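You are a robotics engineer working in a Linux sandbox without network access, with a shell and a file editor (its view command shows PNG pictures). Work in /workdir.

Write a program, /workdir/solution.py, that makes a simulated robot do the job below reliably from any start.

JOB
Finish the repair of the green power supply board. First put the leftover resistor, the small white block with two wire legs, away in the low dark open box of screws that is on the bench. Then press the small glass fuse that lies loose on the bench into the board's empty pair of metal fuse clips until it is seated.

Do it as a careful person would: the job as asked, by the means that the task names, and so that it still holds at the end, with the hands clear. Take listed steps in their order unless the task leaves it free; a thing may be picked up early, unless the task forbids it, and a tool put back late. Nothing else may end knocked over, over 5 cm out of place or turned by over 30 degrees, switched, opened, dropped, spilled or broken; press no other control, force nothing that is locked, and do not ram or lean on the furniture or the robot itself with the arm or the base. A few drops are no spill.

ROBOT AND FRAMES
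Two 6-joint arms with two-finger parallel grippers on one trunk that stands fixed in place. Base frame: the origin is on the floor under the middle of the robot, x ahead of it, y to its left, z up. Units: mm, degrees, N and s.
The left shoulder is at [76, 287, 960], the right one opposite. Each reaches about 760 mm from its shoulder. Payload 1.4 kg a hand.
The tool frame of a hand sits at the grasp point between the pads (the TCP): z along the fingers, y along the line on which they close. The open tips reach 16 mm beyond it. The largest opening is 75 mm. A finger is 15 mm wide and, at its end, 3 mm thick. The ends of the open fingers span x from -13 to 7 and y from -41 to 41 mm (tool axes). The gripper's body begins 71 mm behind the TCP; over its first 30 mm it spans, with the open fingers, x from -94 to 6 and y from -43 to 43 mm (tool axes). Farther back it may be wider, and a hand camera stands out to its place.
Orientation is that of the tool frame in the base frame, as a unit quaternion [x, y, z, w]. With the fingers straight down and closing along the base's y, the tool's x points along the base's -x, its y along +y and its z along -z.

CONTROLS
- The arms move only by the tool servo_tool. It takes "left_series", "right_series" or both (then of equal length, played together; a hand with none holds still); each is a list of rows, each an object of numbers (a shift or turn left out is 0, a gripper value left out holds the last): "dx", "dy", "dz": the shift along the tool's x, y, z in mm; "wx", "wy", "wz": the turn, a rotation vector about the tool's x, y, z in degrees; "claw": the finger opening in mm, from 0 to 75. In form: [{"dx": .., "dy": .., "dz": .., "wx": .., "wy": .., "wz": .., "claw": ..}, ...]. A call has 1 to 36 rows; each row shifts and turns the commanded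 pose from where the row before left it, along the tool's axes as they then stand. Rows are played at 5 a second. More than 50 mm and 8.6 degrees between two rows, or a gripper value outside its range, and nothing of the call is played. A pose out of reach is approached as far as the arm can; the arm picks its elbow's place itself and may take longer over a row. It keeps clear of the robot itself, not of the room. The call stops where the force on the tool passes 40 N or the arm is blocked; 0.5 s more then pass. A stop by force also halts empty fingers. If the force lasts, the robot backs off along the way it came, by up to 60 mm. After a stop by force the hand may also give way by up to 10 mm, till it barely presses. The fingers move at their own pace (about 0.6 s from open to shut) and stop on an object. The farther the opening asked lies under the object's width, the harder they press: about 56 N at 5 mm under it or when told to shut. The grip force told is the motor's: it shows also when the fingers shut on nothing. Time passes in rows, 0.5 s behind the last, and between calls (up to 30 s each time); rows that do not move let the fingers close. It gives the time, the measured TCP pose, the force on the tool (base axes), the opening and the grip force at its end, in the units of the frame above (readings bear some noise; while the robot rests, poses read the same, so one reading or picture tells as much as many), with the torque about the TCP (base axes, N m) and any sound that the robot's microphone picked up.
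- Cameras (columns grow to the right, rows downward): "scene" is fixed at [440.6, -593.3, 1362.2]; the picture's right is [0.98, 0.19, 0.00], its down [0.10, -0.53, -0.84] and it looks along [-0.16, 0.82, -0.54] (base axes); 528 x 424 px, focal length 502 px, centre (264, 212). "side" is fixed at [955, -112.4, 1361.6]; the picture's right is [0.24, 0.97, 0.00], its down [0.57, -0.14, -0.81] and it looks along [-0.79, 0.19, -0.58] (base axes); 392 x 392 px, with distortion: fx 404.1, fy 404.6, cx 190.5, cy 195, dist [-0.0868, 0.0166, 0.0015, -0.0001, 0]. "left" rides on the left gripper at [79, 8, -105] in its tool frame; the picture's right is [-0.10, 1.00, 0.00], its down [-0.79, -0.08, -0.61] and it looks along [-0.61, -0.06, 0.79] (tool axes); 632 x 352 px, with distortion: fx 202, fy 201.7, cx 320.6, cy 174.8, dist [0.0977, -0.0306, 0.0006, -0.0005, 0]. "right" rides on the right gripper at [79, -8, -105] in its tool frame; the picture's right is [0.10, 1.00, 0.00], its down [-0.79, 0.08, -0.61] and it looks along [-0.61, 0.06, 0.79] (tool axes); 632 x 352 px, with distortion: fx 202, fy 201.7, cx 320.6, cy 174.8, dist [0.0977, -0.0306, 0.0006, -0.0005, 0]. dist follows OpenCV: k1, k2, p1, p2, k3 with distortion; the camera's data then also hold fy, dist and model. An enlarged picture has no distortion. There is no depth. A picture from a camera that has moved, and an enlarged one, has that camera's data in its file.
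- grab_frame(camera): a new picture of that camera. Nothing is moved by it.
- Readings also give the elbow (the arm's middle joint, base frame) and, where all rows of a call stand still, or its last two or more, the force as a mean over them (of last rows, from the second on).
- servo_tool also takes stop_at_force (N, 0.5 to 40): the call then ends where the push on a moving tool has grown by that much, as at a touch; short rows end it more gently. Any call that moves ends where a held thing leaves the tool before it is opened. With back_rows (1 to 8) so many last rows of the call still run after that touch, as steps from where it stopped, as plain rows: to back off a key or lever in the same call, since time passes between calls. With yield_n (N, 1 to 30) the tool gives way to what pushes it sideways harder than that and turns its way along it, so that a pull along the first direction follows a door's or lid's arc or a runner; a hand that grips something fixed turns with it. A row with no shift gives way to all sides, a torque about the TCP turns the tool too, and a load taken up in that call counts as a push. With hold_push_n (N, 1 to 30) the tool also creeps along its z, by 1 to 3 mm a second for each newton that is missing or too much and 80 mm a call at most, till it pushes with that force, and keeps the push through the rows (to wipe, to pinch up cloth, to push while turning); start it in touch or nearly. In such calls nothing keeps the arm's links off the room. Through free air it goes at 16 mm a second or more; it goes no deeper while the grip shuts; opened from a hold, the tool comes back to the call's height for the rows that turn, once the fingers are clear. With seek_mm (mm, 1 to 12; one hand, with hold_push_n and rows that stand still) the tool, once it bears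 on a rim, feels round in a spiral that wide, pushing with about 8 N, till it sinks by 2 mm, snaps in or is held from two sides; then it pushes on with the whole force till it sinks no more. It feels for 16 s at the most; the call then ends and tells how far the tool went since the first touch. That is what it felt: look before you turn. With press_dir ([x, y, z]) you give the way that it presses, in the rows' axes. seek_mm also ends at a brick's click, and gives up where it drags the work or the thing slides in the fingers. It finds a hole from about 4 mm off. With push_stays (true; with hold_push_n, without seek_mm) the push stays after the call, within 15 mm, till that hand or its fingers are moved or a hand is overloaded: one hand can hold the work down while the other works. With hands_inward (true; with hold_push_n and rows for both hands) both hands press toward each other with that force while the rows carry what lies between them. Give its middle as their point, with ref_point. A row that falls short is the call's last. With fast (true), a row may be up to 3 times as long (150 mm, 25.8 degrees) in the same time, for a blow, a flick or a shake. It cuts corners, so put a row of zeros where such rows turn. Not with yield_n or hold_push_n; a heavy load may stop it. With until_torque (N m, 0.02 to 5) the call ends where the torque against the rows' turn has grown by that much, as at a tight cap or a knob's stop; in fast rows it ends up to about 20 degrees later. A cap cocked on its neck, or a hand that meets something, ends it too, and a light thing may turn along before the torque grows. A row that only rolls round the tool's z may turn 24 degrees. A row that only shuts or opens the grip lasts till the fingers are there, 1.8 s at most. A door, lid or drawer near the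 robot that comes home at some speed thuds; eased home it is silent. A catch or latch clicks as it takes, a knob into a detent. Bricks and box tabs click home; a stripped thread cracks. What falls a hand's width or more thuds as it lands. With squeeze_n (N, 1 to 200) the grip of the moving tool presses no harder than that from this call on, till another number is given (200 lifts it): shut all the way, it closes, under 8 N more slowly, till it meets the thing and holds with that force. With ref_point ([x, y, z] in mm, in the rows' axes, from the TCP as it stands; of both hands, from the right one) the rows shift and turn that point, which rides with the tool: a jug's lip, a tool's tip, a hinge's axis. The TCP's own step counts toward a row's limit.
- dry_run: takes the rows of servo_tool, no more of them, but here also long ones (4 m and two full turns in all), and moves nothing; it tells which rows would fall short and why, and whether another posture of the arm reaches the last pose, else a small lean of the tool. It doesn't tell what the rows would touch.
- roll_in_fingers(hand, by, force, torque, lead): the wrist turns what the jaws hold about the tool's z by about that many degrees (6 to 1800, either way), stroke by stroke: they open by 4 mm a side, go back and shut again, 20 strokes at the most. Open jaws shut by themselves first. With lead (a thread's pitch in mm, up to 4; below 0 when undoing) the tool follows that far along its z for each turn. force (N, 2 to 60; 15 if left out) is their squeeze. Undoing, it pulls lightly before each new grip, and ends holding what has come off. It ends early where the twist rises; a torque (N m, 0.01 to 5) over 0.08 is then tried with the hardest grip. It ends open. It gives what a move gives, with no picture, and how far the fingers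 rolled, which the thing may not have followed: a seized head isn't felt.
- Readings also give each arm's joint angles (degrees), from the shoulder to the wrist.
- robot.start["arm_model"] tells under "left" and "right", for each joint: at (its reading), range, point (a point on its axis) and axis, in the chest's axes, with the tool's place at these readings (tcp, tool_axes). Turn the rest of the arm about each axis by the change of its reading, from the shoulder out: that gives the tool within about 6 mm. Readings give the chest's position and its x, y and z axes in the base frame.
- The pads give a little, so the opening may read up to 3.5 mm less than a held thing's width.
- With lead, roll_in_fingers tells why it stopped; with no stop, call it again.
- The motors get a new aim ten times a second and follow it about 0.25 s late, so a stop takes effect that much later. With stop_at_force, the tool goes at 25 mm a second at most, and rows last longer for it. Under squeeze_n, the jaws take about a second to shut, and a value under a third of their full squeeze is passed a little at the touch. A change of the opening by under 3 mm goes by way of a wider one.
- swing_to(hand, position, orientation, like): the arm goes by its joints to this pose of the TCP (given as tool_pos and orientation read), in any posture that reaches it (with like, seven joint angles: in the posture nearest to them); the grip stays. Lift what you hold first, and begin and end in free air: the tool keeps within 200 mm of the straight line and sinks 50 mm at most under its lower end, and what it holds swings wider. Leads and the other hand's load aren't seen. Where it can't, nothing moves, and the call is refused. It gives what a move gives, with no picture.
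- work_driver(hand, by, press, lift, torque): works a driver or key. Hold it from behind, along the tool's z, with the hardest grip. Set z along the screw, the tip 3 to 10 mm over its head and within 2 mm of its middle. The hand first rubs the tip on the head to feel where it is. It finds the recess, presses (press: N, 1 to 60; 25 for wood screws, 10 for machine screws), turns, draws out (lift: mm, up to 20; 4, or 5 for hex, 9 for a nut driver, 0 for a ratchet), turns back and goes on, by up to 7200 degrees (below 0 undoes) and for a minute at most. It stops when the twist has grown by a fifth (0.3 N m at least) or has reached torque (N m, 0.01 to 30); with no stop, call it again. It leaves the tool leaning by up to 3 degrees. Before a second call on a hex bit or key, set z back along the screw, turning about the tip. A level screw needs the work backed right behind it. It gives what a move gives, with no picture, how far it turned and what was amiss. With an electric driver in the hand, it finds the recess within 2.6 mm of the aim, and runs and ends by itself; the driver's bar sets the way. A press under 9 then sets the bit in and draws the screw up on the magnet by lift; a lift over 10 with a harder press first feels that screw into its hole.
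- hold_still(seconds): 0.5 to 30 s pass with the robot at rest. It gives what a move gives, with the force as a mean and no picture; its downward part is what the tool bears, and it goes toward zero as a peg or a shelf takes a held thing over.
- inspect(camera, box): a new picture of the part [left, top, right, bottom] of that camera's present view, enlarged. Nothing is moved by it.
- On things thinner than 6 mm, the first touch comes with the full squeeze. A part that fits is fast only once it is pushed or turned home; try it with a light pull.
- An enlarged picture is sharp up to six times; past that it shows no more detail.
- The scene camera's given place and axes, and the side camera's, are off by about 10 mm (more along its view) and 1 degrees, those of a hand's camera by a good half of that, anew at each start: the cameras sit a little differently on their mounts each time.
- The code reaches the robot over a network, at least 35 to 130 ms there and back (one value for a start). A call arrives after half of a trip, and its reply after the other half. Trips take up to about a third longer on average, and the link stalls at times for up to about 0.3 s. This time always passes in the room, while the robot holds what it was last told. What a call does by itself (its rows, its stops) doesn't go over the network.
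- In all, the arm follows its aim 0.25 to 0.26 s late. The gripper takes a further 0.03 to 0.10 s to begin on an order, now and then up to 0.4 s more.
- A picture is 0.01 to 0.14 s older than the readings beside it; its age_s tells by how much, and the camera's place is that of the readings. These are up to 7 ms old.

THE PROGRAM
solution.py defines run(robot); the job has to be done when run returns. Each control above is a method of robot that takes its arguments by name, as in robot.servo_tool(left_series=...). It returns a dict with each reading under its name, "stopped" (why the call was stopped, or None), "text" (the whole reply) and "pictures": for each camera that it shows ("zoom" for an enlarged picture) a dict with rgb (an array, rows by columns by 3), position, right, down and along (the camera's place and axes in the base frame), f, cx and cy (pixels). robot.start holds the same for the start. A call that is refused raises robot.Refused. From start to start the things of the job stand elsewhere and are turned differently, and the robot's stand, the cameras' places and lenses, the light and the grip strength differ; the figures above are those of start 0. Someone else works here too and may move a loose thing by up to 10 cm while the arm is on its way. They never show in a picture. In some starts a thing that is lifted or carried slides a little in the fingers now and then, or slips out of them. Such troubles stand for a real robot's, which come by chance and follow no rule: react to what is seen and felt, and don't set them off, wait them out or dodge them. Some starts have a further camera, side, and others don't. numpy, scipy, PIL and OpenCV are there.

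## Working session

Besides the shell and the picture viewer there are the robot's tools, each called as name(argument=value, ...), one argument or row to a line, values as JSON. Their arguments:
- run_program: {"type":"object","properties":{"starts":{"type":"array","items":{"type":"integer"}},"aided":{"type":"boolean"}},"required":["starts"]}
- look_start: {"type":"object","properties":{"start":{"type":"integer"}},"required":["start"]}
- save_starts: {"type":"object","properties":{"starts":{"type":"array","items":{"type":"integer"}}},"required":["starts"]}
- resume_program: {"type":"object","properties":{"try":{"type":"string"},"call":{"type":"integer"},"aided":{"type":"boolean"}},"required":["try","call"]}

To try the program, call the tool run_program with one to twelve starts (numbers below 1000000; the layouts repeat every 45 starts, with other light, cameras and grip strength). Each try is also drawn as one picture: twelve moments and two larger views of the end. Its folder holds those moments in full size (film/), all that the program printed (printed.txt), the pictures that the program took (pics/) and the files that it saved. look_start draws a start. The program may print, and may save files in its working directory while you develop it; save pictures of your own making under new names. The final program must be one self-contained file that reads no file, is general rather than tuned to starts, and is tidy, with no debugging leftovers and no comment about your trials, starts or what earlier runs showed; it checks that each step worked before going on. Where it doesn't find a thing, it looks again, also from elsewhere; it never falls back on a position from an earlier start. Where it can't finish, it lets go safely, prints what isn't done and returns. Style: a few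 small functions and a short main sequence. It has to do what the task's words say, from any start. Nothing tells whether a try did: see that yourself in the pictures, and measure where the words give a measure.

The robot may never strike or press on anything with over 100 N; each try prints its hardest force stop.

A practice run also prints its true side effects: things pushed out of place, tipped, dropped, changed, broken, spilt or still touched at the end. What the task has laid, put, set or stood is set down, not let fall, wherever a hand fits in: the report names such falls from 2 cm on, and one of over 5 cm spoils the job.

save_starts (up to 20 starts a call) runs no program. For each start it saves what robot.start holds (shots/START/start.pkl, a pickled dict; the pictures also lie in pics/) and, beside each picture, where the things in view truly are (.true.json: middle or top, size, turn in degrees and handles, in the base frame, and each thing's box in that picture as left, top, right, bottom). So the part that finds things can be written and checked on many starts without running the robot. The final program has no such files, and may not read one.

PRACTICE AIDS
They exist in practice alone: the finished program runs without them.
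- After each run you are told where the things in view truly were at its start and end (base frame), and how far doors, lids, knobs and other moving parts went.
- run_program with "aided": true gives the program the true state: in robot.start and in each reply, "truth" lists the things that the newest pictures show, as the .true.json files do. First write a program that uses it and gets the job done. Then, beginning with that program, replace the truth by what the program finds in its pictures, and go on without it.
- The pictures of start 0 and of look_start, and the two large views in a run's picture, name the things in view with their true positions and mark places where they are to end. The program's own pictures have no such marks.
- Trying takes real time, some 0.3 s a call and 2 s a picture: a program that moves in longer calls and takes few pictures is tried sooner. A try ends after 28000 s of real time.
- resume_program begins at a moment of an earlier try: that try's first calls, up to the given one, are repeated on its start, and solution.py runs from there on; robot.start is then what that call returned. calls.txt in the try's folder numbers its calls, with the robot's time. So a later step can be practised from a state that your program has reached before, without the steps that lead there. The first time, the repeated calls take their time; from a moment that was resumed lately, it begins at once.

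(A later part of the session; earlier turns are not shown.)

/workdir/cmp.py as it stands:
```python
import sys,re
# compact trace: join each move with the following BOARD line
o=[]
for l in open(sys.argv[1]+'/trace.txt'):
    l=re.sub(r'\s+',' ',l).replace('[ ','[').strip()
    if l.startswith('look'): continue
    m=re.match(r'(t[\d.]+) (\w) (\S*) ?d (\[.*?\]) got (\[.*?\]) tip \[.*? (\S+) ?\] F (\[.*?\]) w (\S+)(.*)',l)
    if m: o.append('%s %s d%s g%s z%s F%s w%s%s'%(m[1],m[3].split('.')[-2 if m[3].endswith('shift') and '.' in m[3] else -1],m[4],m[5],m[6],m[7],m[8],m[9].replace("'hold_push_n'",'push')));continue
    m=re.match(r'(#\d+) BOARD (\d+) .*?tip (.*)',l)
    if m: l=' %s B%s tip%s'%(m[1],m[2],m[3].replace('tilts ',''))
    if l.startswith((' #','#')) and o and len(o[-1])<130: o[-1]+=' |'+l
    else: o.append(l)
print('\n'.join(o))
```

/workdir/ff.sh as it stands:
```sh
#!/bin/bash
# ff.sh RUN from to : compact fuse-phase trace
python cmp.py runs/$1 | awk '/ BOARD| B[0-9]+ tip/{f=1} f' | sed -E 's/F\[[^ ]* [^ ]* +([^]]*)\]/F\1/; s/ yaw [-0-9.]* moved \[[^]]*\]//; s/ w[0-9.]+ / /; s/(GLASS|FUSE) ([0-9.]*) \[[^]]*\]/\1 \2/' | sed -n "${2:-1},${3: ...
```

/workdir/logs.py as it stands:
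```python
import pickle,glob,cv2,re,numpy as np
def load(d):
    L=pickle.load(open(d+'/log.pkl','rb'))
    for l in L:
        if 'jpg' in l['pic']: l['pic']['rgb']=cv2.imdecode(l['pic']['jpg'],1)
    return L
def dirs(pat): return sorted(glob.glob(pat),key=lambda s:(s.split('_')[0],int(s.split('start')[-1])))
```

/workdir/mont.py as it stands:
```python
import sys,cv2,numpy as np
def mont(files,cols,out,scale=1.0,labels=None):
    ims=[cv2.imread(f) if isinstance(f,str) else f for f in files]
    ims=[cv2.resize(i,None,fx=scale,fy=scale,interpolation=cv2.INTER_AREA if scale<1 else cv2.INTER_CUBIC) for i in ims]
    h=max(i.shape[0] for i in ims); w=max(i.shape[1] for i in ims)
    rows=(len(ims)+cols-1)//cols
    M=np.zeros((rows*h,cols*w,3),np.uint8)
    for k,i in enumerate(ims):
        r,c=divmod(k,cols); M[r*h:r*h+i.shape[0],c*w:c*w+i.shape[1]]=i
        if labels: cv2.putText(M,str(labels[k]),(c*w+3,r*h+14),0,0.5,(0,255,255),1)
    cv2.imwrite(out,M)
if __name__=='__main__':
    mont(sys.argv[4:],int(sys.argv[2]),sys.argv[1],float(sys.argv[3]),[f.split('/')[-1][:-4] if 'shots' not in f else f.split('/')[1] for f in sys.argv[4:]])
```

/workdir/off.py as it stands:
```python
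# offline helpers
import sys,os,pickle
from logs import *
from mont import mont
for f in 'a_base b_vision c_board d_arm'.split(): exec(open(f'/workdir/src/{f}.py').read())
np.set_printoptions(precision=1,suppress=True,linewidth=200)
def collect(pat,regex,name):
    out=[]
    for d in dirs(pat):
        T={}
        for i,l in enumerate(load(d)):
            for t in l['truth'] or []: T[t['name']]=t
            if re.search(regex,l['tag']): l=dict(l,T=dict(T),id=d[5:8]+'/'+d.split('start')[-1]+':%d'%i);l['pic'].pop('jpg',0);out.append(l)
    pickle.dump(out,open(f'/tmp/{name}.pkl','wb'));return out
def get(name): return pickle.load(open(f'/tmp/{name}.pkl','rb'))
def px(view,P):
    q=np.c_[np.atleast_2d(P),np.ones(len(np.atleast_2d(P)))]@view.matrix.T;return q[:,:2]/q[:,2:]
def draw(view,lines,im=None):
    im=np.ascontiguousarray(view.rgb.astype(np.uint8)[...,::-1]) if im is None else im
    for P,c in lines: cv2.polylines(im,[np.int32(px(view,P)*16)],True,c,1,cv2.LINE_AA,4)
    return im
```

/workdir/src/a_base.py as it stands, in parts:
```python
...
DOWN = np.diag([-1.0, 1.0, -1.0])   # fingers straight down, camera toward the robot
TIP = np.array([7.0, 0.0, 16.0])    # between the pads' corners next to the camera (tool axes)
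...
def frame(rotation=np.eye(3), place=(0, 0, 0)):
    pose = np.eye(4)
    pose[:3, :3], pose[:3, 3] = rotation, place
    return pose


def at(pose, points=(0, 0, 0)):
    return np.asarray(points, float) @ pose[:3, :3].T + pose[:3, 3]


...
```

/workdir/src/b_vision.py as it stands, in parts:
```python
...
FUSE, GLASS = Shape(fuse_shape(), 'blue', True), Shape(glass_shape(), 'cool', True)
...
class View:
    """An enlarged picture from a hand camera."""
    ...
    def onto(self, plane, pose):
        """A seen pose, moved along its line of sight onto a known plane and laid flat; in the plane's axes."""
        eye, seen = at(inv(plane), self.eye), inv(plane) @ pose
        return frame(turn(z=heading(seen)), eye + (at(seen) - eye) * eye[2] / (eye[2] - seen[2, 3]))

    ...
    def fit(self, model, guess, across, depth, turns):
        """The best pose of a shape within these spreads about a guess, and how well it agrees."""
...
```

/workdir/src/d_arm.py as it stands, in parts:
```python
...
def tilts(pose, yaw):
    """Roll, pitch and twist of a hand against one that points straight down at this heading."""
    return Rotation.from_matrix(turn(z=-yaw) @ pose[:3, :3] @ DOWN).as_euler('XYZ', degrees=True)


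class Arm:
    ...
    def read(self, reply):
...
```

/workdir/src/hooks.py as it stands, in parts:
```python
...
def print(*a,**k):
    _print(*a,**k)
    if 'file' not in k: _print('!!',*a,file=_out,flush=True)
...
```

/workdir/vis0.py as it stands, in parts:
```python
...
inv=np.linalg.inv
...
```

```bash
cd /workdir; cat > land2.py <<'E'
exec(open('off.py').read())
for d in dirs(sys.argv[1]):
    if 'Done.' not in open(d+'/trace.txt').read(): continue
    L=pickle.load(open(d+'/log.pkl','rb'))
    l=L[-1];l['pic']['rgb']=cv2.imdecode(l['pic']['jpg'],1);v=View(l['pic'],l['camera']);b=L[-2]['fits'][-1][3]
    pl=b@frame(place=(0,0,4.6));p,m=v.fit(GLASS,pl,4,0,(0,3,3));q=at(v.onto(pl,p));rel=inv(L[-3]['fits'][-1][3])@L[-3]['pose'];sg=np.sign((rel@frame(DOWN))[0,0])
    print(d[5:],'seated seen at',q*(sg,1,1),'%.2f'%m,'flip',sg,'tip at snap',at(rel,TIP)*(sg,1,1),tilts(rel,0 if sg>0 else 180))
E
python land2.py 'runs/032_*'; python land2.py 'runs/021_*';  ./ff.sh 032_start1 | grep -A60 "B[0-9]* tip" | tail -n +30 | head -75 | grep -v "GLASS 0... tool.*xx"
```

```text
032_start6 seated seen at [-0.8  0.   0. ] 0.79 flip -1.0 tip at snap [ 0.3 -2.3  7.4] [  5.2 -29.1  -0.7]
032_start7 seated seen at [-0.6 -0.1  0. ] 0.78 flip 1.0 tip at snap [-2.5 -1.1  7.7] [ -7.5 -25.6   0.4]
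032_start11 seated seen at [0.1 0.  0. ] 0.78 flip -1.0 tip at snap [-3.4  0.1  7.2] [  1.9 -23.3   0.4]
032_start12 seated seen at [0.2 0.1 0. ] 0.82 flip 1.0 tip at snap [-2.6 -0.1  7.8] [ -9.8 -29.9   0.3]
021_start4 seated seen at [-0.   0.2  0. ] 0.77 flip 1.0 tip at snap [-0.2 -0.8  7.6] [ -1.8 -16.9   0.2]
021_start5 seated seen at [-0.   0.2  0. ] 0.81 flip 1.0 tip at snap [ 0.8 -1.   7.6] [ -4.1 -20.5   0.5]
021_start8 seated seen at [-0.1  0.5  0. ] 0.59 flip -1.0 tip at snap [-1.6 -0.1  7.7] [  4.  -22.9   0.4]
021_start9 seated seen at [0.2 0.1 0. ] 0.83 flip -1.0 tip at snap [ 0.1 -0.3  7.7] [ -2.2 -20.8  -0.3]
t103.5 lift d[0. 0. 21.] g[1.8 -0.2 20.1] z799.5 F-1.7 |#69 GLASS 0.57 tool [5.9 -1.9 50.5]
t104.3 lower d[1.2 0.8 -4.7] g[2. 0.9 0.1] z800.3 F0.  |#70 GLASS 0.56 tool [7.7 0.7 49.4]
t105.2 lower d[-0.3 0.1 -4.8] g[3.3 -0.6 0.1] z800.5 F0.3 |#71 GLASS 0.57 tool [8. 4.3 50.1]
t106.0 lower d[-2. -0.2 -4.8] g[0.6 -0.4 -2.7] z797.8 F0.8 |#72 GLASS 0.58 tool [7.4 4.8 46.4]
t106.9 lower d[-2.3 -0.4 -4.1] g[-3.7 -1.3 -5.8] z792. F0.6 |#73 GLASS 0.59 tool [3. 0.1 42.8]
t107.8 lower d[0.3 -0.1 -3. ] g[2. -0.5 -0.4] z791.8 F1.5 |#74 GLASS 0.59 tool [4.1 2.4 41.4]
t108.6 lower d[-1. -0.5 -3. ] g[-1.3 -1.3 -3.4] z788.7 F2.8 |#75 GLASS 0.61 tool [2.8 0.8 37.8]
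t109.5 lower d[-0.1 -0.5 -3. ] g[-0.9 -1.4 -2.7] z786.2 F1.8 |#76 GLASS 0.61 tool [0. -0.4 37.3]
t110.3 lower d[0.5 -0.2 -3. ] g[0.4 -0.8 -3.4] z782.9 F2.6 |#77 GLASS 0.64 tool [-1.4 -0.4 34.2]
t111.2 lower d[0.5 -0.5 -3. ] g[0.3 -1.2 -3.3] z779.7 F2.  |#78 GLASS 0.66 tool [-3.1 -0.8 30.9]
t113.9 press d[0. 0. 0.] g[0.5 -1. -1.3] z778.6 F6.5 {push: 3} |#79 GLASS 0.67 tool [-2.6 -0.4 28.1]
t115.7 grip d[0. 0. 0.] g[-2.2 -0.6 -0.3] z778.3 F6.  {'squeeze_n': 4}
t117.6 grip d[0. 0. 0.] g[-0.2 -0.2 0. ] z778.3 F6.6 {'squeeze_n': 20}
t118.5 lift d[0. 0. 25.3] g[-5.4 -0.4 3.1] z781.4 F-3.4 w4.2
t119.3 lift d[0. 0. 22.2] g[4.4 -0.2 25.8] z807.2 F-1.2 w4.2
t120.3 lift d[0. 0. 47.8] g[-0.6 0.2 45.6] z852.8 F-1.9 w4.2
t121.2 go d[-0.3 0. 47.2] g[-1. -0.3 48.4] z901.2 F-2.1 w4.2
t123.3 go d[155.7 128.4 -6. ] g[155.7 128.5 10.8] z913.1 F2.5 | #80 B20 tip[-13.6 -14.1 102.2] [-8.1 -43.2 -1.1] fuse [-14.2 -13.8 104.8] [1.2 15.7]
t124.4 go d[-4.1 22.2 -54. ] g[-1.6 19.1 -55.9] z857.6 F2.2 | #81 B18 tip[2.5 -0.1 46.2] [-5.5 -41.2 0.3] fuse [2. 0.1 48.8] [1.6 13.7]
 #82 B17 tip[2.6 -0.1 46.2] [-5.4 -41.3 0.3] fuse [2.1 0.1 48.8] [1.6 13.7]
t125.4 lower d[-0.7 -1. -6.2] g[-1.6 -1.1 -10.2] z847.6 F2.5 | #83 B17 tip[1.2 0.7 36.2] [-5.3 -40.9 0.3] fuse [0.7 1. 38.8] [1.5 13.4]
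t126.3 lower d[0.2 -0.7 -3.7] g[1.6 -1. -1.2] z846.8 F1.9 | #84 B17 tip[2.4 -0. 35. ] [-5.4 -41.2 0.3] fuse [1.9 0.2 37.6] [1.6 13.6]
t127.2 lower d[-0.6 -1. -3.4] g[-3.2 -1.5 -10.4] z836.5 F1.4 | #85 B15 tip[-0.2 1.7 24.7] [-5. -40.6 0.4] fuse [-0.6 1.9 27.3] [1.5 13.1]
t128.0 lower d[1.1 -0.4 -3. ] g[1. -1. -1.6] z835.4 F0.3 | #86 B16 tip[0.8 1. 24.2] [-5.2 -40.8 0.4] fuse [0.3 1.3 26.7] [1.5 13.3]
t128.9 lower d[0.5 -0.6 -3. ] g[1.1 -0.9 0.3] z836.3 F0.7 | #87 B16 tip[1.7 0.4 24.7] [-5.4 -41.1 0.3] fuse [1.2 0.7 27.3] [1.6 13.5]
t129.8 lower d[-0.1 -0.8 -3. ] g[-0.5 -1.5 -3.8] z832.8 F-0.6 | #88 B16 tip[1.3 0.7 21.5] [-5.3 -41. 0.3] fuse [0.8 0.9 24.1] [1.5 13.5]
t130.8 lower d[0.2 -0.7 -3. ] g[-0.5 -1.6 -4.9] z828.5 F-0.9 | #89 B12 tip[0.6 1.1 17. ] [-5.2 -40.9 0.3] fuse [0.2 1.3 19.6] [1.5 13.4]
#90 GLASS 0.76 tool [4.7 0.1 13.2] | #91 B11 tip[0.7 1.1 17. ] [-5.3 -40.9 0.3] fuse [2.1 1.4 20.1] [1.5 13.4]
t131.8 lower d[-0.1 -1.5 -3. ] g[-0.7 -1.1 -3.8] z825. F1.8 | #92 B10 tip[0.1 1.4 13. ] [-5.1 -40.8 0.4] fuse [1.6 1.7 16. ] [1.5 13.3]
t132.7 lower d[0.2 -1.4 -3. ] g[0.6 -2.2 -2. ] z823.1 F0.4 | #93 B11 tip[-0.4 0.2 10.9] [-5.4 -40.9 0.2] fuse [1.1 0.5 13.9] [1.4 13.4]
t133.6 lower d[-0.2 -0.7 -3. ] g[-0.5 -2. -3.1] z820.1 F1.1 | #94 B11 tip[-1.6 -0.5 8.6] [-5.3 -40.8 0.2] fuse [-0.1 -0.2 11.7] [1.4 13.3]
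t134.4 lower d[-0.1 0.1 -3. ] g[0.7 -0.9 0. ] z820.4 F0.5 | #95 B10 tip[-0.7 -1.1 8.6] [-5.5 -41. 0.2] fuse [0.8 -0.8 11.7] [1.5 13.5]
t135.3 lower d[-0.6 -0.1 -3. ] g[-1.1 -0.3 -5.6] z815. F1.2 | #96 B10 tip[-0.9 -0.3 3.2] [-5.3 -41.1 0.3] fuse [0.5 0. 6.3] [1.5 13.6]
t137.0 grip d[0. 0. 0.] g[0. -1. -0.1] z815. F1.  w15.2
t138.0 lift d[0. 0. 28.] g[-2.6 -1.1 17.4] z832.3 F-0.8 w15.2
t138.8 lift d[0. 0. 10.7] g[1. 0.4 11.1] z843.4 F-2.2 w15.2
t140.8 grip d[0. 0. 0.] g[-0.9 -1.5 -1.7] z841.9 F-0.9 | #98 B18 tip[-3.8 0.9 29.7] [-4.6 -40.1 0.5]
t141.7 lower d[1.2 0.8 -6.3] g[0.8 -0.3 0.3] z842.7 F-0.8 | #99 B16 tip[-2.7 0.1 30.7] [-4.8 -40.4 0.5]
t142.6 lower d[0.5 0.5 -6.6] g[2.1 0.4 0.3] z843.4 F1.  | #100 B15 tip[-0.7 -1.3 32. ] [-5.2 -40.9 0.4]
t143.5 lower d[-0.9 0.1 -6.9] g[0.8 -0.4 -4.3] z839.4 F1.8 | #101 B18 tip[0.5 -2.1 27.8] [-5.5 -41.2 0.4]
t144.3 lower d[-1.7 -0.2 -5.8] g[-4.4 -0.9 -15.4] z824.2 F0.2 | #102 B11 tip[-3.3 0.4 11.6] [-4.9 -40.5 0.5]
t145.2 lower d[0.8 0.7 -3. ] g[0. -0.4 -0.9] z823.4 F0.2 | #103 B12 tip[-3.1 0.1 11.7] [-5. -40.6 0.4]
t146.1 lower d[0.6 0.7 -3. ] g[0.6 -0. -0.1] z823.7 F1.1 | #104 B11 tip[-1.9 -0.5 12.3] [-5.2 -40.8 0.4]
t147.0 lower d[-0.1 0.4 -3. ] g[1.4 0.3 0.6] z824.5 F1.8 | #105 B12 tip[0.1 -1.8 13.4] [-5.5 -41.3 0.4]
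t147.9 lower d[-1.5 -0.1 -3. ] g[-0.6 -0.1 -5.7] z819.4 F0.6 | #106 B11 tip[-0. -2. 7.6] [-5.8 -41.4 0.1]
t148.8 lower d[-1.5 0. -3. ] g[0.7 -0.5 -0.9] z819.1 F2.9 | #107 B10 tip[1. -2.8 7.5] [-6.2 -41.9 -0. ]
t149.6 lower d[-2.2 -0.2 -3. ] g[1.2 -1.3 -3.7] z815.5 F1.8 | #108 B9 tip[1.3 -4.6 3.8] [-7.1 -42.3 -0.4]
t150.7 lift d[0. 0. 30.] g[-7.3 -5. 11.4] z826.5 F-2.  w0.0
t151.5 lift d[0. 0. 18.9] g[-0.4 -0.1 17.1] z843.6 F-2.5 | #109 B16 tip[-7.5 -0.6 31.4] [-5.6 -39.5 -0.3] | #111 B16 tip[-7.3 -0.5 31.3] [-5.6 -39.6 -0.3]
t152.6 lower d[1.9 2.9 -6.7] g[1.9 1. 4. ] z848.1 F0.1 | #112 B19 tip[-4.6 -1.4 36.2] [-5.9 -40.2 -0.4]
t153.5 lower d[0.4 2. -7.9] g[3.3 3.2 2.2] z850.5 F1.3 | #113 B18 tip[1.1 -2.4 39.1] [-6.6 -41.2 -0.5]
t154.3 lower d[-2.1 -0.4 -8.6] g[-4.4 -1.4 -16.4] z834.1 F1.5 | #114 B15 tip[-2. 0.9 21.8] [-6. -40.5 -0.3]
t155.2 lower d[0.6 -0.1 -4.3] g[1.3 -0.6 -0.7] z833.4 F0.6 | #115 B16 tip[-0.6 -0.1 21.8] [-6.2 -40.9 -0.4]
t156.1 lower d[-0.4 -0.4 -4.3] g[-1.1 -1.8 -5.6] z828.1 F1.  | #116 B11 tip[-1.7 0.7 16.5] [-6.2 -40.7 -0.4]
t156.9 lower d[0.4 -0.2 -3. ] g[0.2 -0.5 -1.9] z826.4 F1.3 | #117 B13 tip[-1.2 0.3 14.9] [-6.3 -40.8 -0.4]
t157.8 lower d[0. -0.3 -3. ] g[1. 0.4 0.3] z826.8 F2.5 | #118 B12 tip[0. -0.3 15.1] [-6.4 -41.2 -0.4]
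t158.7 lower d[-0.7 -0.6 -3. ] g[-1. -1.6 -4.4] z822.5 F1.6 | #119 B11 tip[-1.2 0.4 11.1] [-6.3 -40.9 -0.4]
t159.6 lower d[0.1 -0.3 -3. ] g[0.2 -1.2 -3.9] z819.1 F1.9 | #120 B11 tip[-0.7 0.3 7.8] [-6.4 -41.2 -0.4]
t160.4 lower d[-0.2 -0.5 -3. ] g[0. -0. -0.6] z818.7 F2.2 | #121 B10 tip[-0.5 -0. 8. ] [-6.5 -41.2 -0.3]
t161.3 lower d[-0.4 -0.5 -3. ] g[0.9 -0.4 -0.4] z818.9 F3.1 | #122 B10 tip[0.8 0. 8. ] [-6.4 -41.6 -0.2]
t162.2 lower d[-0.9 -1.1 -3. ] g[0.8 -0.4 -0.7] z818.4 F3.  | #123 B10 tip[2.5 -0.1 7.6] [-6.5 -42.2 -0.1]
t163.1 lower d[-1.5 -1.8 -3. ] g[0.6 -1.1 -0.4] z818.6 F3.8 | #124 B9 tip[4.1 0.1 7.4] [-6.9 -43.2 -0.2]
t163.9 lower d[-2. -2.7 -3. ] g[-0.1 -1. -0.9] z817.9 F2.9 | #125 B10 tip[4.7 0.3 7. ] [-7.1 -43.8 -0.2]
t165.0 lift d[0. 0. 30.] g[-11.7 -5.7 2. ] z819.7 F-2.5 w0.0
t165.9 lift d[0. 0. 28.3] g[-1.1 -0.3 25.7] z845.4 F-1.3 | #126 B15 tip[-7.3 8.3 32.7] [-4.1 -40. 0.8] | #128 B14 tip[-7.3 8.3 32.8] [-4. -40. 0.9]
t167.0 lower d[6.1 -0.4 -7.1] g[8.7 1.3 13.3] z858.9 F-0.9 | #129 B18 tip[0.2 1.9 47.9] [-5.3 -41.8 0.6]
t167.9 lower d[0.2 -1.5 -10.8] g[-0.5 -3.2 -12.3] z847. F0.7 | #130 B17 tip[-2.3 0.8 36. ] [-5.3 -41.4 0.5]
t168.8 lower d[0.7 0. -7.9] g[0.8 -0.6 -7.4] z840.1 F1.3 | #131 B17 tip[-1.3 0.2 29. ] [-5.3 -41.5 0.5]
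t169.7 lower d[0. -0.2 -6.1] g[-0.6 -0.9 -7.2] z833.5 F2.  | #132 B15 tip[-1.8 0.4 22.2] [-5.2 -41.4 0.5]
t170.6 lower d[0.3 -0. -4.4] g[1.2 -0.4 -3.8] z830.1 F2.1 | #133 B12 tip[-0.8 -0.4 19. ] [-5.4 -41.6 0.5]
t171.5 lower d[-0.5 -0.2 -3.6] g[-0.5 -1.6 -6.4] z824.1 F0.4 | #134 B11 tip[-2.1 -0.8 12.2] [-5.3 -41.3 0.5]
t172.4 lower d[-0.1 0.6 -3. ] g[0.7 -0.4 -0.8] z822.8 F2.2 | #135 B10 tip[-1.5 -1.2 11.8] [-5.4 -41.5 0.4]
t173.2 lower d[-0.6 0.4 -3. ] g[-0.1 -0.6 -1.8] z821.4 F2.8 | #136 B10 tip[-1.2 -1.5 10.1] [-5.4 -41.5 0.4]
t174.1 lower d[-0.8 0.4 -3. ] g[-0.5 -0.4 -4. ] z817.7 F2.5 | #137 B10 tip[-1.3 -1.4 6.2] [-5.6 -41.7 0.4]
t175.0 lower d[-0.8 0.4 -3. ] g[0.4 -0.2 -0.6] z817.2 F3.9 | #138 B9 tip[-0.4 -1.9 6.1] [-5.8 -42.1 0.4]
```

```bash
cd /workdir; grep -E "look (97|109|126) " runs/032_start1/trace.txt | sed 's/.*\[(/[(/' ; ./ff.sh 032_start25 | grep -E "fuse \[|!!|lift" | sed -E 's/tip\[[^]]*\] //; s/ \[[^]]*\]$//' | sed -n '8,84p'
```

```text
[('istor', [580.0, 175.0, 787.0], 96.0, 0), ('crews', [578.0, 188.0, 806.0], -81.0, 0), ('board', [587.0, -22.0, 813.0], 55.0, 0), (' fuse', [631.0, -35.0, 819.0], -125.0, 0)]
[('istor', [580.0, 175.0, 787.0], 96.0, 0), ('crews', [578.0, 188.0, 806.0], -81.0, 0), ('board', [587.0, -22.0, 813.0], 55.0, 0), (' fuse', [630.0, -37.0, 819.0], -126.0, 45)]
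[('istor', [580.0, 175.0, 787.0], 96.0, 0), ('crews', [578.0, 188.0, 806.0], -81.0, 0), ('board', [586.0, -22.0, 813.0], 55.0, 0), (' fuse', [633.0, -32.0, 819.0], -125.0, 46)]
t109.5 go d[-139.5 -76.6 60.9] g[-138.3 -74.8 54.9] z964. F0.8 | #67 B21 [-7.3 -3. -87.5] fuse [-84.7 147.5 149.7]
t113.4 go d[146. 72.5 -66.3] g[145. 72.3 -60.7] z903.3 F-2.9 | #68 B17 [-16.4 -35. -1.7] fuse [-4.8 -6.2 88.2]
t114.5 go d[-7.9 5. -37.7] g[-6.4 1.7 -35. ] z868.4 F1.2 | #69 B19 [-12.4 -33.7 -0.3] fuse [-6. -1. 53.5]
 #70 B19 [-12.2 -33.6 -0.3] fuse [-6.3 -0.2 52.2]
t115.6 lower d[-0. 3.8 -7. ] g[-1. 4.1 -5.3] z863. F1.6 | #71 B18 [-12.1 -33.9 0.3] fuse [-1. 0.1 47.8]
t116.4 lower d[0.1 0.6 -5.9] g[-0.1 -0.4 -7.2] z856.4 F1.5 | #72 B17 [-12.1 -33.8 0.3] fuse [-0.7 -0.4 40.7]
t117.3 lower d[-0.2 0.4 -4.2] g[-1.8 -0.8 -9.5] z847. F1.6 | #73 B18 [-11.5 -33.7 0.3] fuse [-0.8 1.1 31.2]
t118.2 lower d[0.7 0.4 -3. ] g[0.3 0.2 -0.4] z846.8 F0.3 | #74 B17 [-11.7 -33.7 0.4] fuse [-0.1 0.1 31.5]
t119.1 lower d[0.1 0. -3. ] g[-1.6 -0.8 -7.7] z839.6 F1.4 | #75 B14 [-11.2 -33.7 0.4] fuse [-0.3 1.4 23.6]
#76 GLASS 0.53 tool [2.4 -0.3 14.5] | #77 B15 [-11.3 -33.6 0.4] fuse [2.1 1.5 23.8]
t120.2 lower d[0.9 -1.3 -4. ] g[0.8 -1. -0.6] z839.4 F0.4 | #78 B14 [-11.6 -33.7 0.4] fuse [2.4 0.3 24.1]
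t121.1 lower d[0.2 -1.4 -4. ] g[-0.6 -1.7 -7.1] z832.5 F1.2 | #79 B12 [-11.3 -33.7 0.4] fuse [2.3 1. 17.2]
t122.0 lower d[0.6 -1.4 -3. ] g[-0.3 -1.5 -3.5] z829.6 F0.7 | #80 B11 [-11.3 -33.7 0.4] fuse [2.2 1.2 14. ]
t122.9 lower d[0.7 -1.4 -3. ] g[-0.6 -1.6 -3.5] z826.4 F-0.7 | #81 B10 [-11.2 -33.7 0.6] fuse [2.3 1.3 11.1]
t123.8 lower d[0.7 -1.4 -3. ] g[-0.1 -1.8 -0.6] z826.3 F-0.8 | #82 B11 [-11.4 -33.7 0.6] fuse [1.5 0.7 11.3]
t124.7 lower d[0.4 -0.9 -3. ] g[1.2 -0.1 -0.1] z826.7 F0.5 | #83 B11 [-11.9 -33.7 0.5] fuse [1.6 -1.2 12. ]
t125.6 lower d[-0.8 -0.9 -3. ] g[0.4 -1.1 -3.2] z823.9 F2.2 | #84 B10 [-12. -33.8 0.6] fuse [1.1 -2. 9. ]
t126.5 lower d[-1.2 -0.6 -3. ] g[-0.6 -0.7 -0.2] z823.8 F3.  | #85 B9 [-12.3 -34.2 0.6] fuse [1.5 -2.1 8.8]
t127.3 lower d[-1.3 -0.9 -3. ] g[-0.6 -0.8 -0.7] z823.7 F3.8 | #86 B9 [-12.8 -34.4 0.5] fuse [1.4 -2.3 8.8]
t128.4 lift d[0. 0. 28.] g[-4.3 -2.7 19.7] z843.7 F-1.4 w4.1
t129.2 lift d[0. 0. 8.4] g[-0.4 0. 9.2] z852.9 F-0.7 | #87 B17 [-11.8 -34. 0.6] fuse [-0.3 1.7 38. ]
t130.1 lower d[1. 0.1 -3.5] g[1.4 -0.5 -1.8] z851.6 F-0.7 | #88 B17 [-12. -34.1 0.6] fuse [0. -0.4 37. ]
t131.0 lower d[-0.3 0. -3.3] g[-1.7 -1. -6. ] z846.1 F1.3 | #89 B15 [-11.5 -33.9 0.7] fuse [-0.5 1. 30.8]
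t131.8 lower d[0.6 0.3 -3. ] g[-0.2 -0.6 -1.7] z844.5 F-0.6 | #90 B14 [-11.6 -34. 0.7] fuse [-0.3 0.7 29.5]
t132.7 lower d[0.4 0.2 -3. ] g[1.3 -0. -0.8] z844.1 F1.5 | #91 B14 [-12. -34.1 0.6] fuse [0.1 -1.1 29.3]
t133.6 lower d[-0.6 -0. -3. ] g[-2.3 -1.3 -5.8] z838.8 F0.9 | #92 B14 [-11.5 -34. 0.7] fuse [-0.3 0.6 23.7]
#93 GLASS 0.49 tool [1.4 0.2 16.2] | #94 B15 [-11.6 -33.9 0.6] fuse [-0.7 0.5 23.9]
t134.9 lower d[0.3 0.4 -4. ] g[0.8 -0.5 -2.1] z837.3 F1.7 | #95 B14 [-11.9 -34.1 0.6] fuse [0.1 -1.2 22.3]
t135.8 lower d[-0.7 -0.1 -3.6] g[-3.3 -1.4 -9.8] z827.6 F0.6 | #96 B11 [-11.4 -33.8 0.6] fuse [-1.2 1.4 12.5]
t136.7 lower d[0.9 0.7 -3. ] g[0.3 0.4 -0.7] z827.3 F-0.1 | #97 B10 [-11.7 -34. 0.6] fuse [-0.4 0.2 12.7]
t137.6 lower d[0.1 0.2 -3. ] g[-0.6 -0.5 -1.5] z826.5 F1.3 | #98 B10 [-11.6 -34. 0.6] fuse [-0.2 0.1 11.5]
t138.4 lower d[0. 0.1 -3. ] g[1. -0.3 -2.1] z824.8 F1.9 | #99 B10 [-12.1 -34.2 0.6] fuse [0.2 -1.8 10.1]
t139.3 lower d[-1.1 -0.1 -3. ] g[0. 0.1 -1.6] z823.7 F3.7 | #100 B7 [-12.4 -34.2 0.6] fuse [0.3 -2.5 8.8]
t140.2 lower d[-1.5 -0.1 -3. ] g[-0.4 -0.6 -0.6] z823.4 F5.2 | #101 B8 [-12.9 -34.5 0.5] fuse [0.8 -3. 8.8]
t141.1 lower d[-1.8 -0.4 -3. ] g[-0.2 0.7 -1.1] z822.7 F4.9 | #102 B10 [-13.7 -34.6 0.4] fuse [0.9 -4.5 8.5]
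t142.0 lower d[-2.7 -0.5 -3. ] g[-1. -0.2 0.2] z823. F4.2 | #103 B8 [-14.4 -34.9 0.4] fuse [1.2 -4.4 8.4]
t142.9 lower d[-2.7 -0.7 -3. ] g[-0.5 -0.1 -1.2] z822. F2.4 | #104 B8 [-15.2 -35.3 0.3] fuse [1.9 -4.8 7.7]
t144.0 lift d[0. 0. 28.] g[-9.9 -4.5 12.1] z834.1 F0.2 w4.1
t144.8 lift d[0. 0. 16.2] g[-0.7 -0.3 14.9] z849. F-0.2 | #105 B15 [-12. -34.1 0.7] fuse [-2.2 5.2 33.7]
t145.6 lower d[3.2 1.2 -3. ] g[3.2 0.6 0.8] z849.8 F-0.8 | #106 B17 [-12.4 -34.2 0.7] fuse [-0.8 1.2 35.4]
t146.7 lower d[0.8 0.4 -3. ] g[-0.1 -0.6 -3.6] z846.6 F0.7 | #107 B15 [-12.1 -34.1 0.7] fuse [-0.8 1.3 31.5]
t147.6 lower d[0.8 0.4 -3. ] g[-0.4 -0.6 -1.6] z845.3 F0.3 | #108 B14 [-12. -34.1 0.7] fuse [-0.6 1.1 30.7]
t148.5 lower d[0.7 0.4 -3. ] g[-1.2 -0.7 -5.6] z840. F0.3 | #109 B14 [-11.7 -34. 0.7] fuse [-1.1 1.7 25.4]
t149.4 lower d[1. 0.6 -3. ] g[0.4 -0.6 -3.5] z837. F0.  | #110 B13 [-11.7 -34. 0.7] fuse [-0.7 0.8 22.6]
#111 GLASS 0.49 tool [1.6 0.3 16.2] | #112 B13 [-11.6 -34.1 0.7] fuse [-0.7 0.9 21.7]
t150.5 lower d[0.6 0.4 -3.4] g[1.4 -0. -2.2] z834.8 F1.7 | #113 B12 [-11.9 -34.1 0.7] fuse [-0.3 -1. 19.7]
t151.4 lower d[-0.6 0.2 -3. ] g[-0.1 0. -3.1] z832. F1.2 | #114 B11 [-12.1 -34.1 0.7] fuse [-0.1 -1.7 17.3]
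t152.2 lower d[-1. 0.1 -3. ] g[-1.1 -0.8 -5.9] z826.3 F1.  | #115 B10 [-11.9 -34.1 0.7] fuse [-0.2 -0.8 11.4]
t153.1 lower d[-0.5 0.2 -3. ] g[0.9 0.1 -2.4] z824.1 F2.7 | #116 B9 [-12.3 -34.4 0.8] fuse [1.3 -1.8 8.6]
t154.0 lower d[-1.1 -0.7 -3. ] g[-0.5 -0.8 -0.9] z823.7 F1.9 | #117 B8 [-12.6 -34.4 0.8] fuse [1.1 -1.9 8.7]
t154.9 lower d[-1.2 -0.6 -3. ] g[-0.7 -0.1 -0.4] z823.4 F3.6 | #118 B10 [-13.1 -34.5 0.6] fuse [0.7 -2.2 9. ]
t155.8 lower d[-1.3 -0.4 -3. ] g[-0.5 -0.9 -0.9] z823. F3.9 | #119 B10 [-13.3 -34.7 0.6] fuse [1.3 -2.1 8.6]
t156.7 lower d[-1.3 -0.7 -3. ] g[-0.6 -0.9 -0.1] z823.1 F4.1 | #120 B8 [-14. -34.8 0.6] fuse [0.9 -2.2 8.9]
t157.7 lift d[0. 0. 28.] g[-6.6 -3.5 14.2] z837.6 F-1.4 w4.1
t158.5 lift d[0. 0. 14.] g[-1.3 0.2 12.7] z850.3 F-2.  | #121 B17 [-11.6 -34. 0.8] fuse [-2. 5.3 35.3]
t159.4 lower d[3.2 1.1 -3. ] g[5. 0.2 1.6] z852.4 F-1.5 | #122 B16 [-12.4 -34.1 0.7] fuse [-0.2 -0.2 38. ]
t160.2 lower d[-0.1 0.2 -3.5] g[-0.5 -0.1 -0.3] z852.6 F0.5 | #123 B17 [-12.5 -34.1 0.7] fuse [-0.1 -0.4 38.1]
t161.1 lower d[-0.3 0.1 -3.5] g[-1.1 -0.9 -5.6] z847.4 F1.2 | #124 B16 [-12.3 -34.1 0.7] fuse [-0.3 0.2 32.7]
t162.1 lower d[0.1 0.2 -3. ] g[-0.5 -0.6 -4. ] z843.6 F1.8 | #125 B15 [-12.2 -34.1 0.8] fuse [-0.3 0.5 28.6]
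t162.9 lower d[0.3 0.2 -3. ] g[0.6 -0.7 -1.9] z842.2 F2.7 | #126 B15 [-12.3 -34.1 0.7] fuse [-0. -0.4 27.6]
t163.8 lower d[-0.2 0. -3. ] g[-0.9 -0.5 -4.8] z837.8 F1.6 | #127 B13 [-12.3 -34.1 0.7] fuse [-0.2 -0. 22.9]
#128 GLASS 0.50 tool [1.6 -0.1 15.9] | #129 B13 [-12.3 -34.1 0.7] fuse [0.2 0.1 22.7]
t165.0 lower d[0.1 -0.1 -3.7] g[-0.3 -0.8 -3.7] z834.3 F1.7 | #130 B12 [-12.3 -34.1 0.7] fuse [0.1 0.1 19.9]
t165.9 lower d[0.1 -0.1 -3. ] g[-0.3 -0.5 -2.6] z832.3 F2.  | #131 B12 [-12.2 -34.1 0.7] fuse [0.3 -0. 17.5]
t166.8 lower d[-0. -0.2 -3. ] g[-1.5 -1.2 -5.3] z827.2 F2.1 | #132 B11 [-12. -34.1 0.7] fuse [0. 1.2 12.1]
t167.7 lower d[0.7 -0. -3. ] g[0.5 -1. -1.4] z826.1 F2.4 | #133 B10 [-12.1 -34.2 0.8] fuse [0.4 0.4 11.4]
t168.6 lower d[0.2 -0.3 -3. ] g[0.7 0.3 -1.9] z824.8 F2.  | #134 B10 [-12.4 -34.3 0.8] fuse [1.1 -1.1 10.4]
t169.5 lower d[-0.7 -0.6 -3. ] g[0.6 -0.6 -2. ] z823.3 F3.7 | #135 B9 [-12.8 -34.3 0.7] fuse [1. -2. 9.]
t170.4 lower d[-1.2 -0.6 -3. ] g[-0.1 -0.1 -0.3] z823.4 F4.5 | #136 B9 [-13.3 -34.4 0.6] fuse [1.3 -2.5 9. ]
t171.3 lower d[-1.5 -0.7 -3. ] g[0.1 -1.1 -0.5] z823. F4.1 | #137 B10 [-13.8 -34.7 0.6] fuse [1.5 -2.8 9.1]
t172.2 lower d[-1.7 -0.8 -3. ] g[-0.5 -0.7 -0.4] z823. F4.1 | #138 B7 [-14.4 -34.9 0.5] fuse [1.8 -2.8 9. ]
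t173.2 lower d[-1.7 -1. -3. ] g[-0.6 -1.3 -0.7] z822.7 F4.  | #139 B8 [-14.8 -35.1 0.5] fuse [1.8 -2.8 9.2]
t174.3 lift d[0. 0. 28.] g[-9.5 -4.5 7.7] z830.6 F0.2 w4.1
t175.1 lift d[0. 0. 20.5] g[-1. 0. 18.1] z848.7 F-1.3 | #140 B13 [-11.4 -34.2 1. ] fuse [-1.4 7.8 33.8]
t176.0 lower d[4.7 0.7 -3. ] g[5.1 0.9 4. ] z852.7 F-1.2 | #141 B17 [-12.2 -34.4 0.9] fuse [0.6 2.1 38.1]
t176.9 lower d[1.2 -0.4 -3.5] g[0. -0.7 -5.3] z847.6 F-1.2 | #142 B17 [-11.9 -34.3 0.9] fuse [0.7 1.6 33.2]
t178.0 lower d[0.9 -0.5 -3. ] g[-0.8 -1. -2.3] z845.8 F0.5 | #143 B16 [-11.7 -34.3 0.9] fuse [0.6 1.8 30.8]
```

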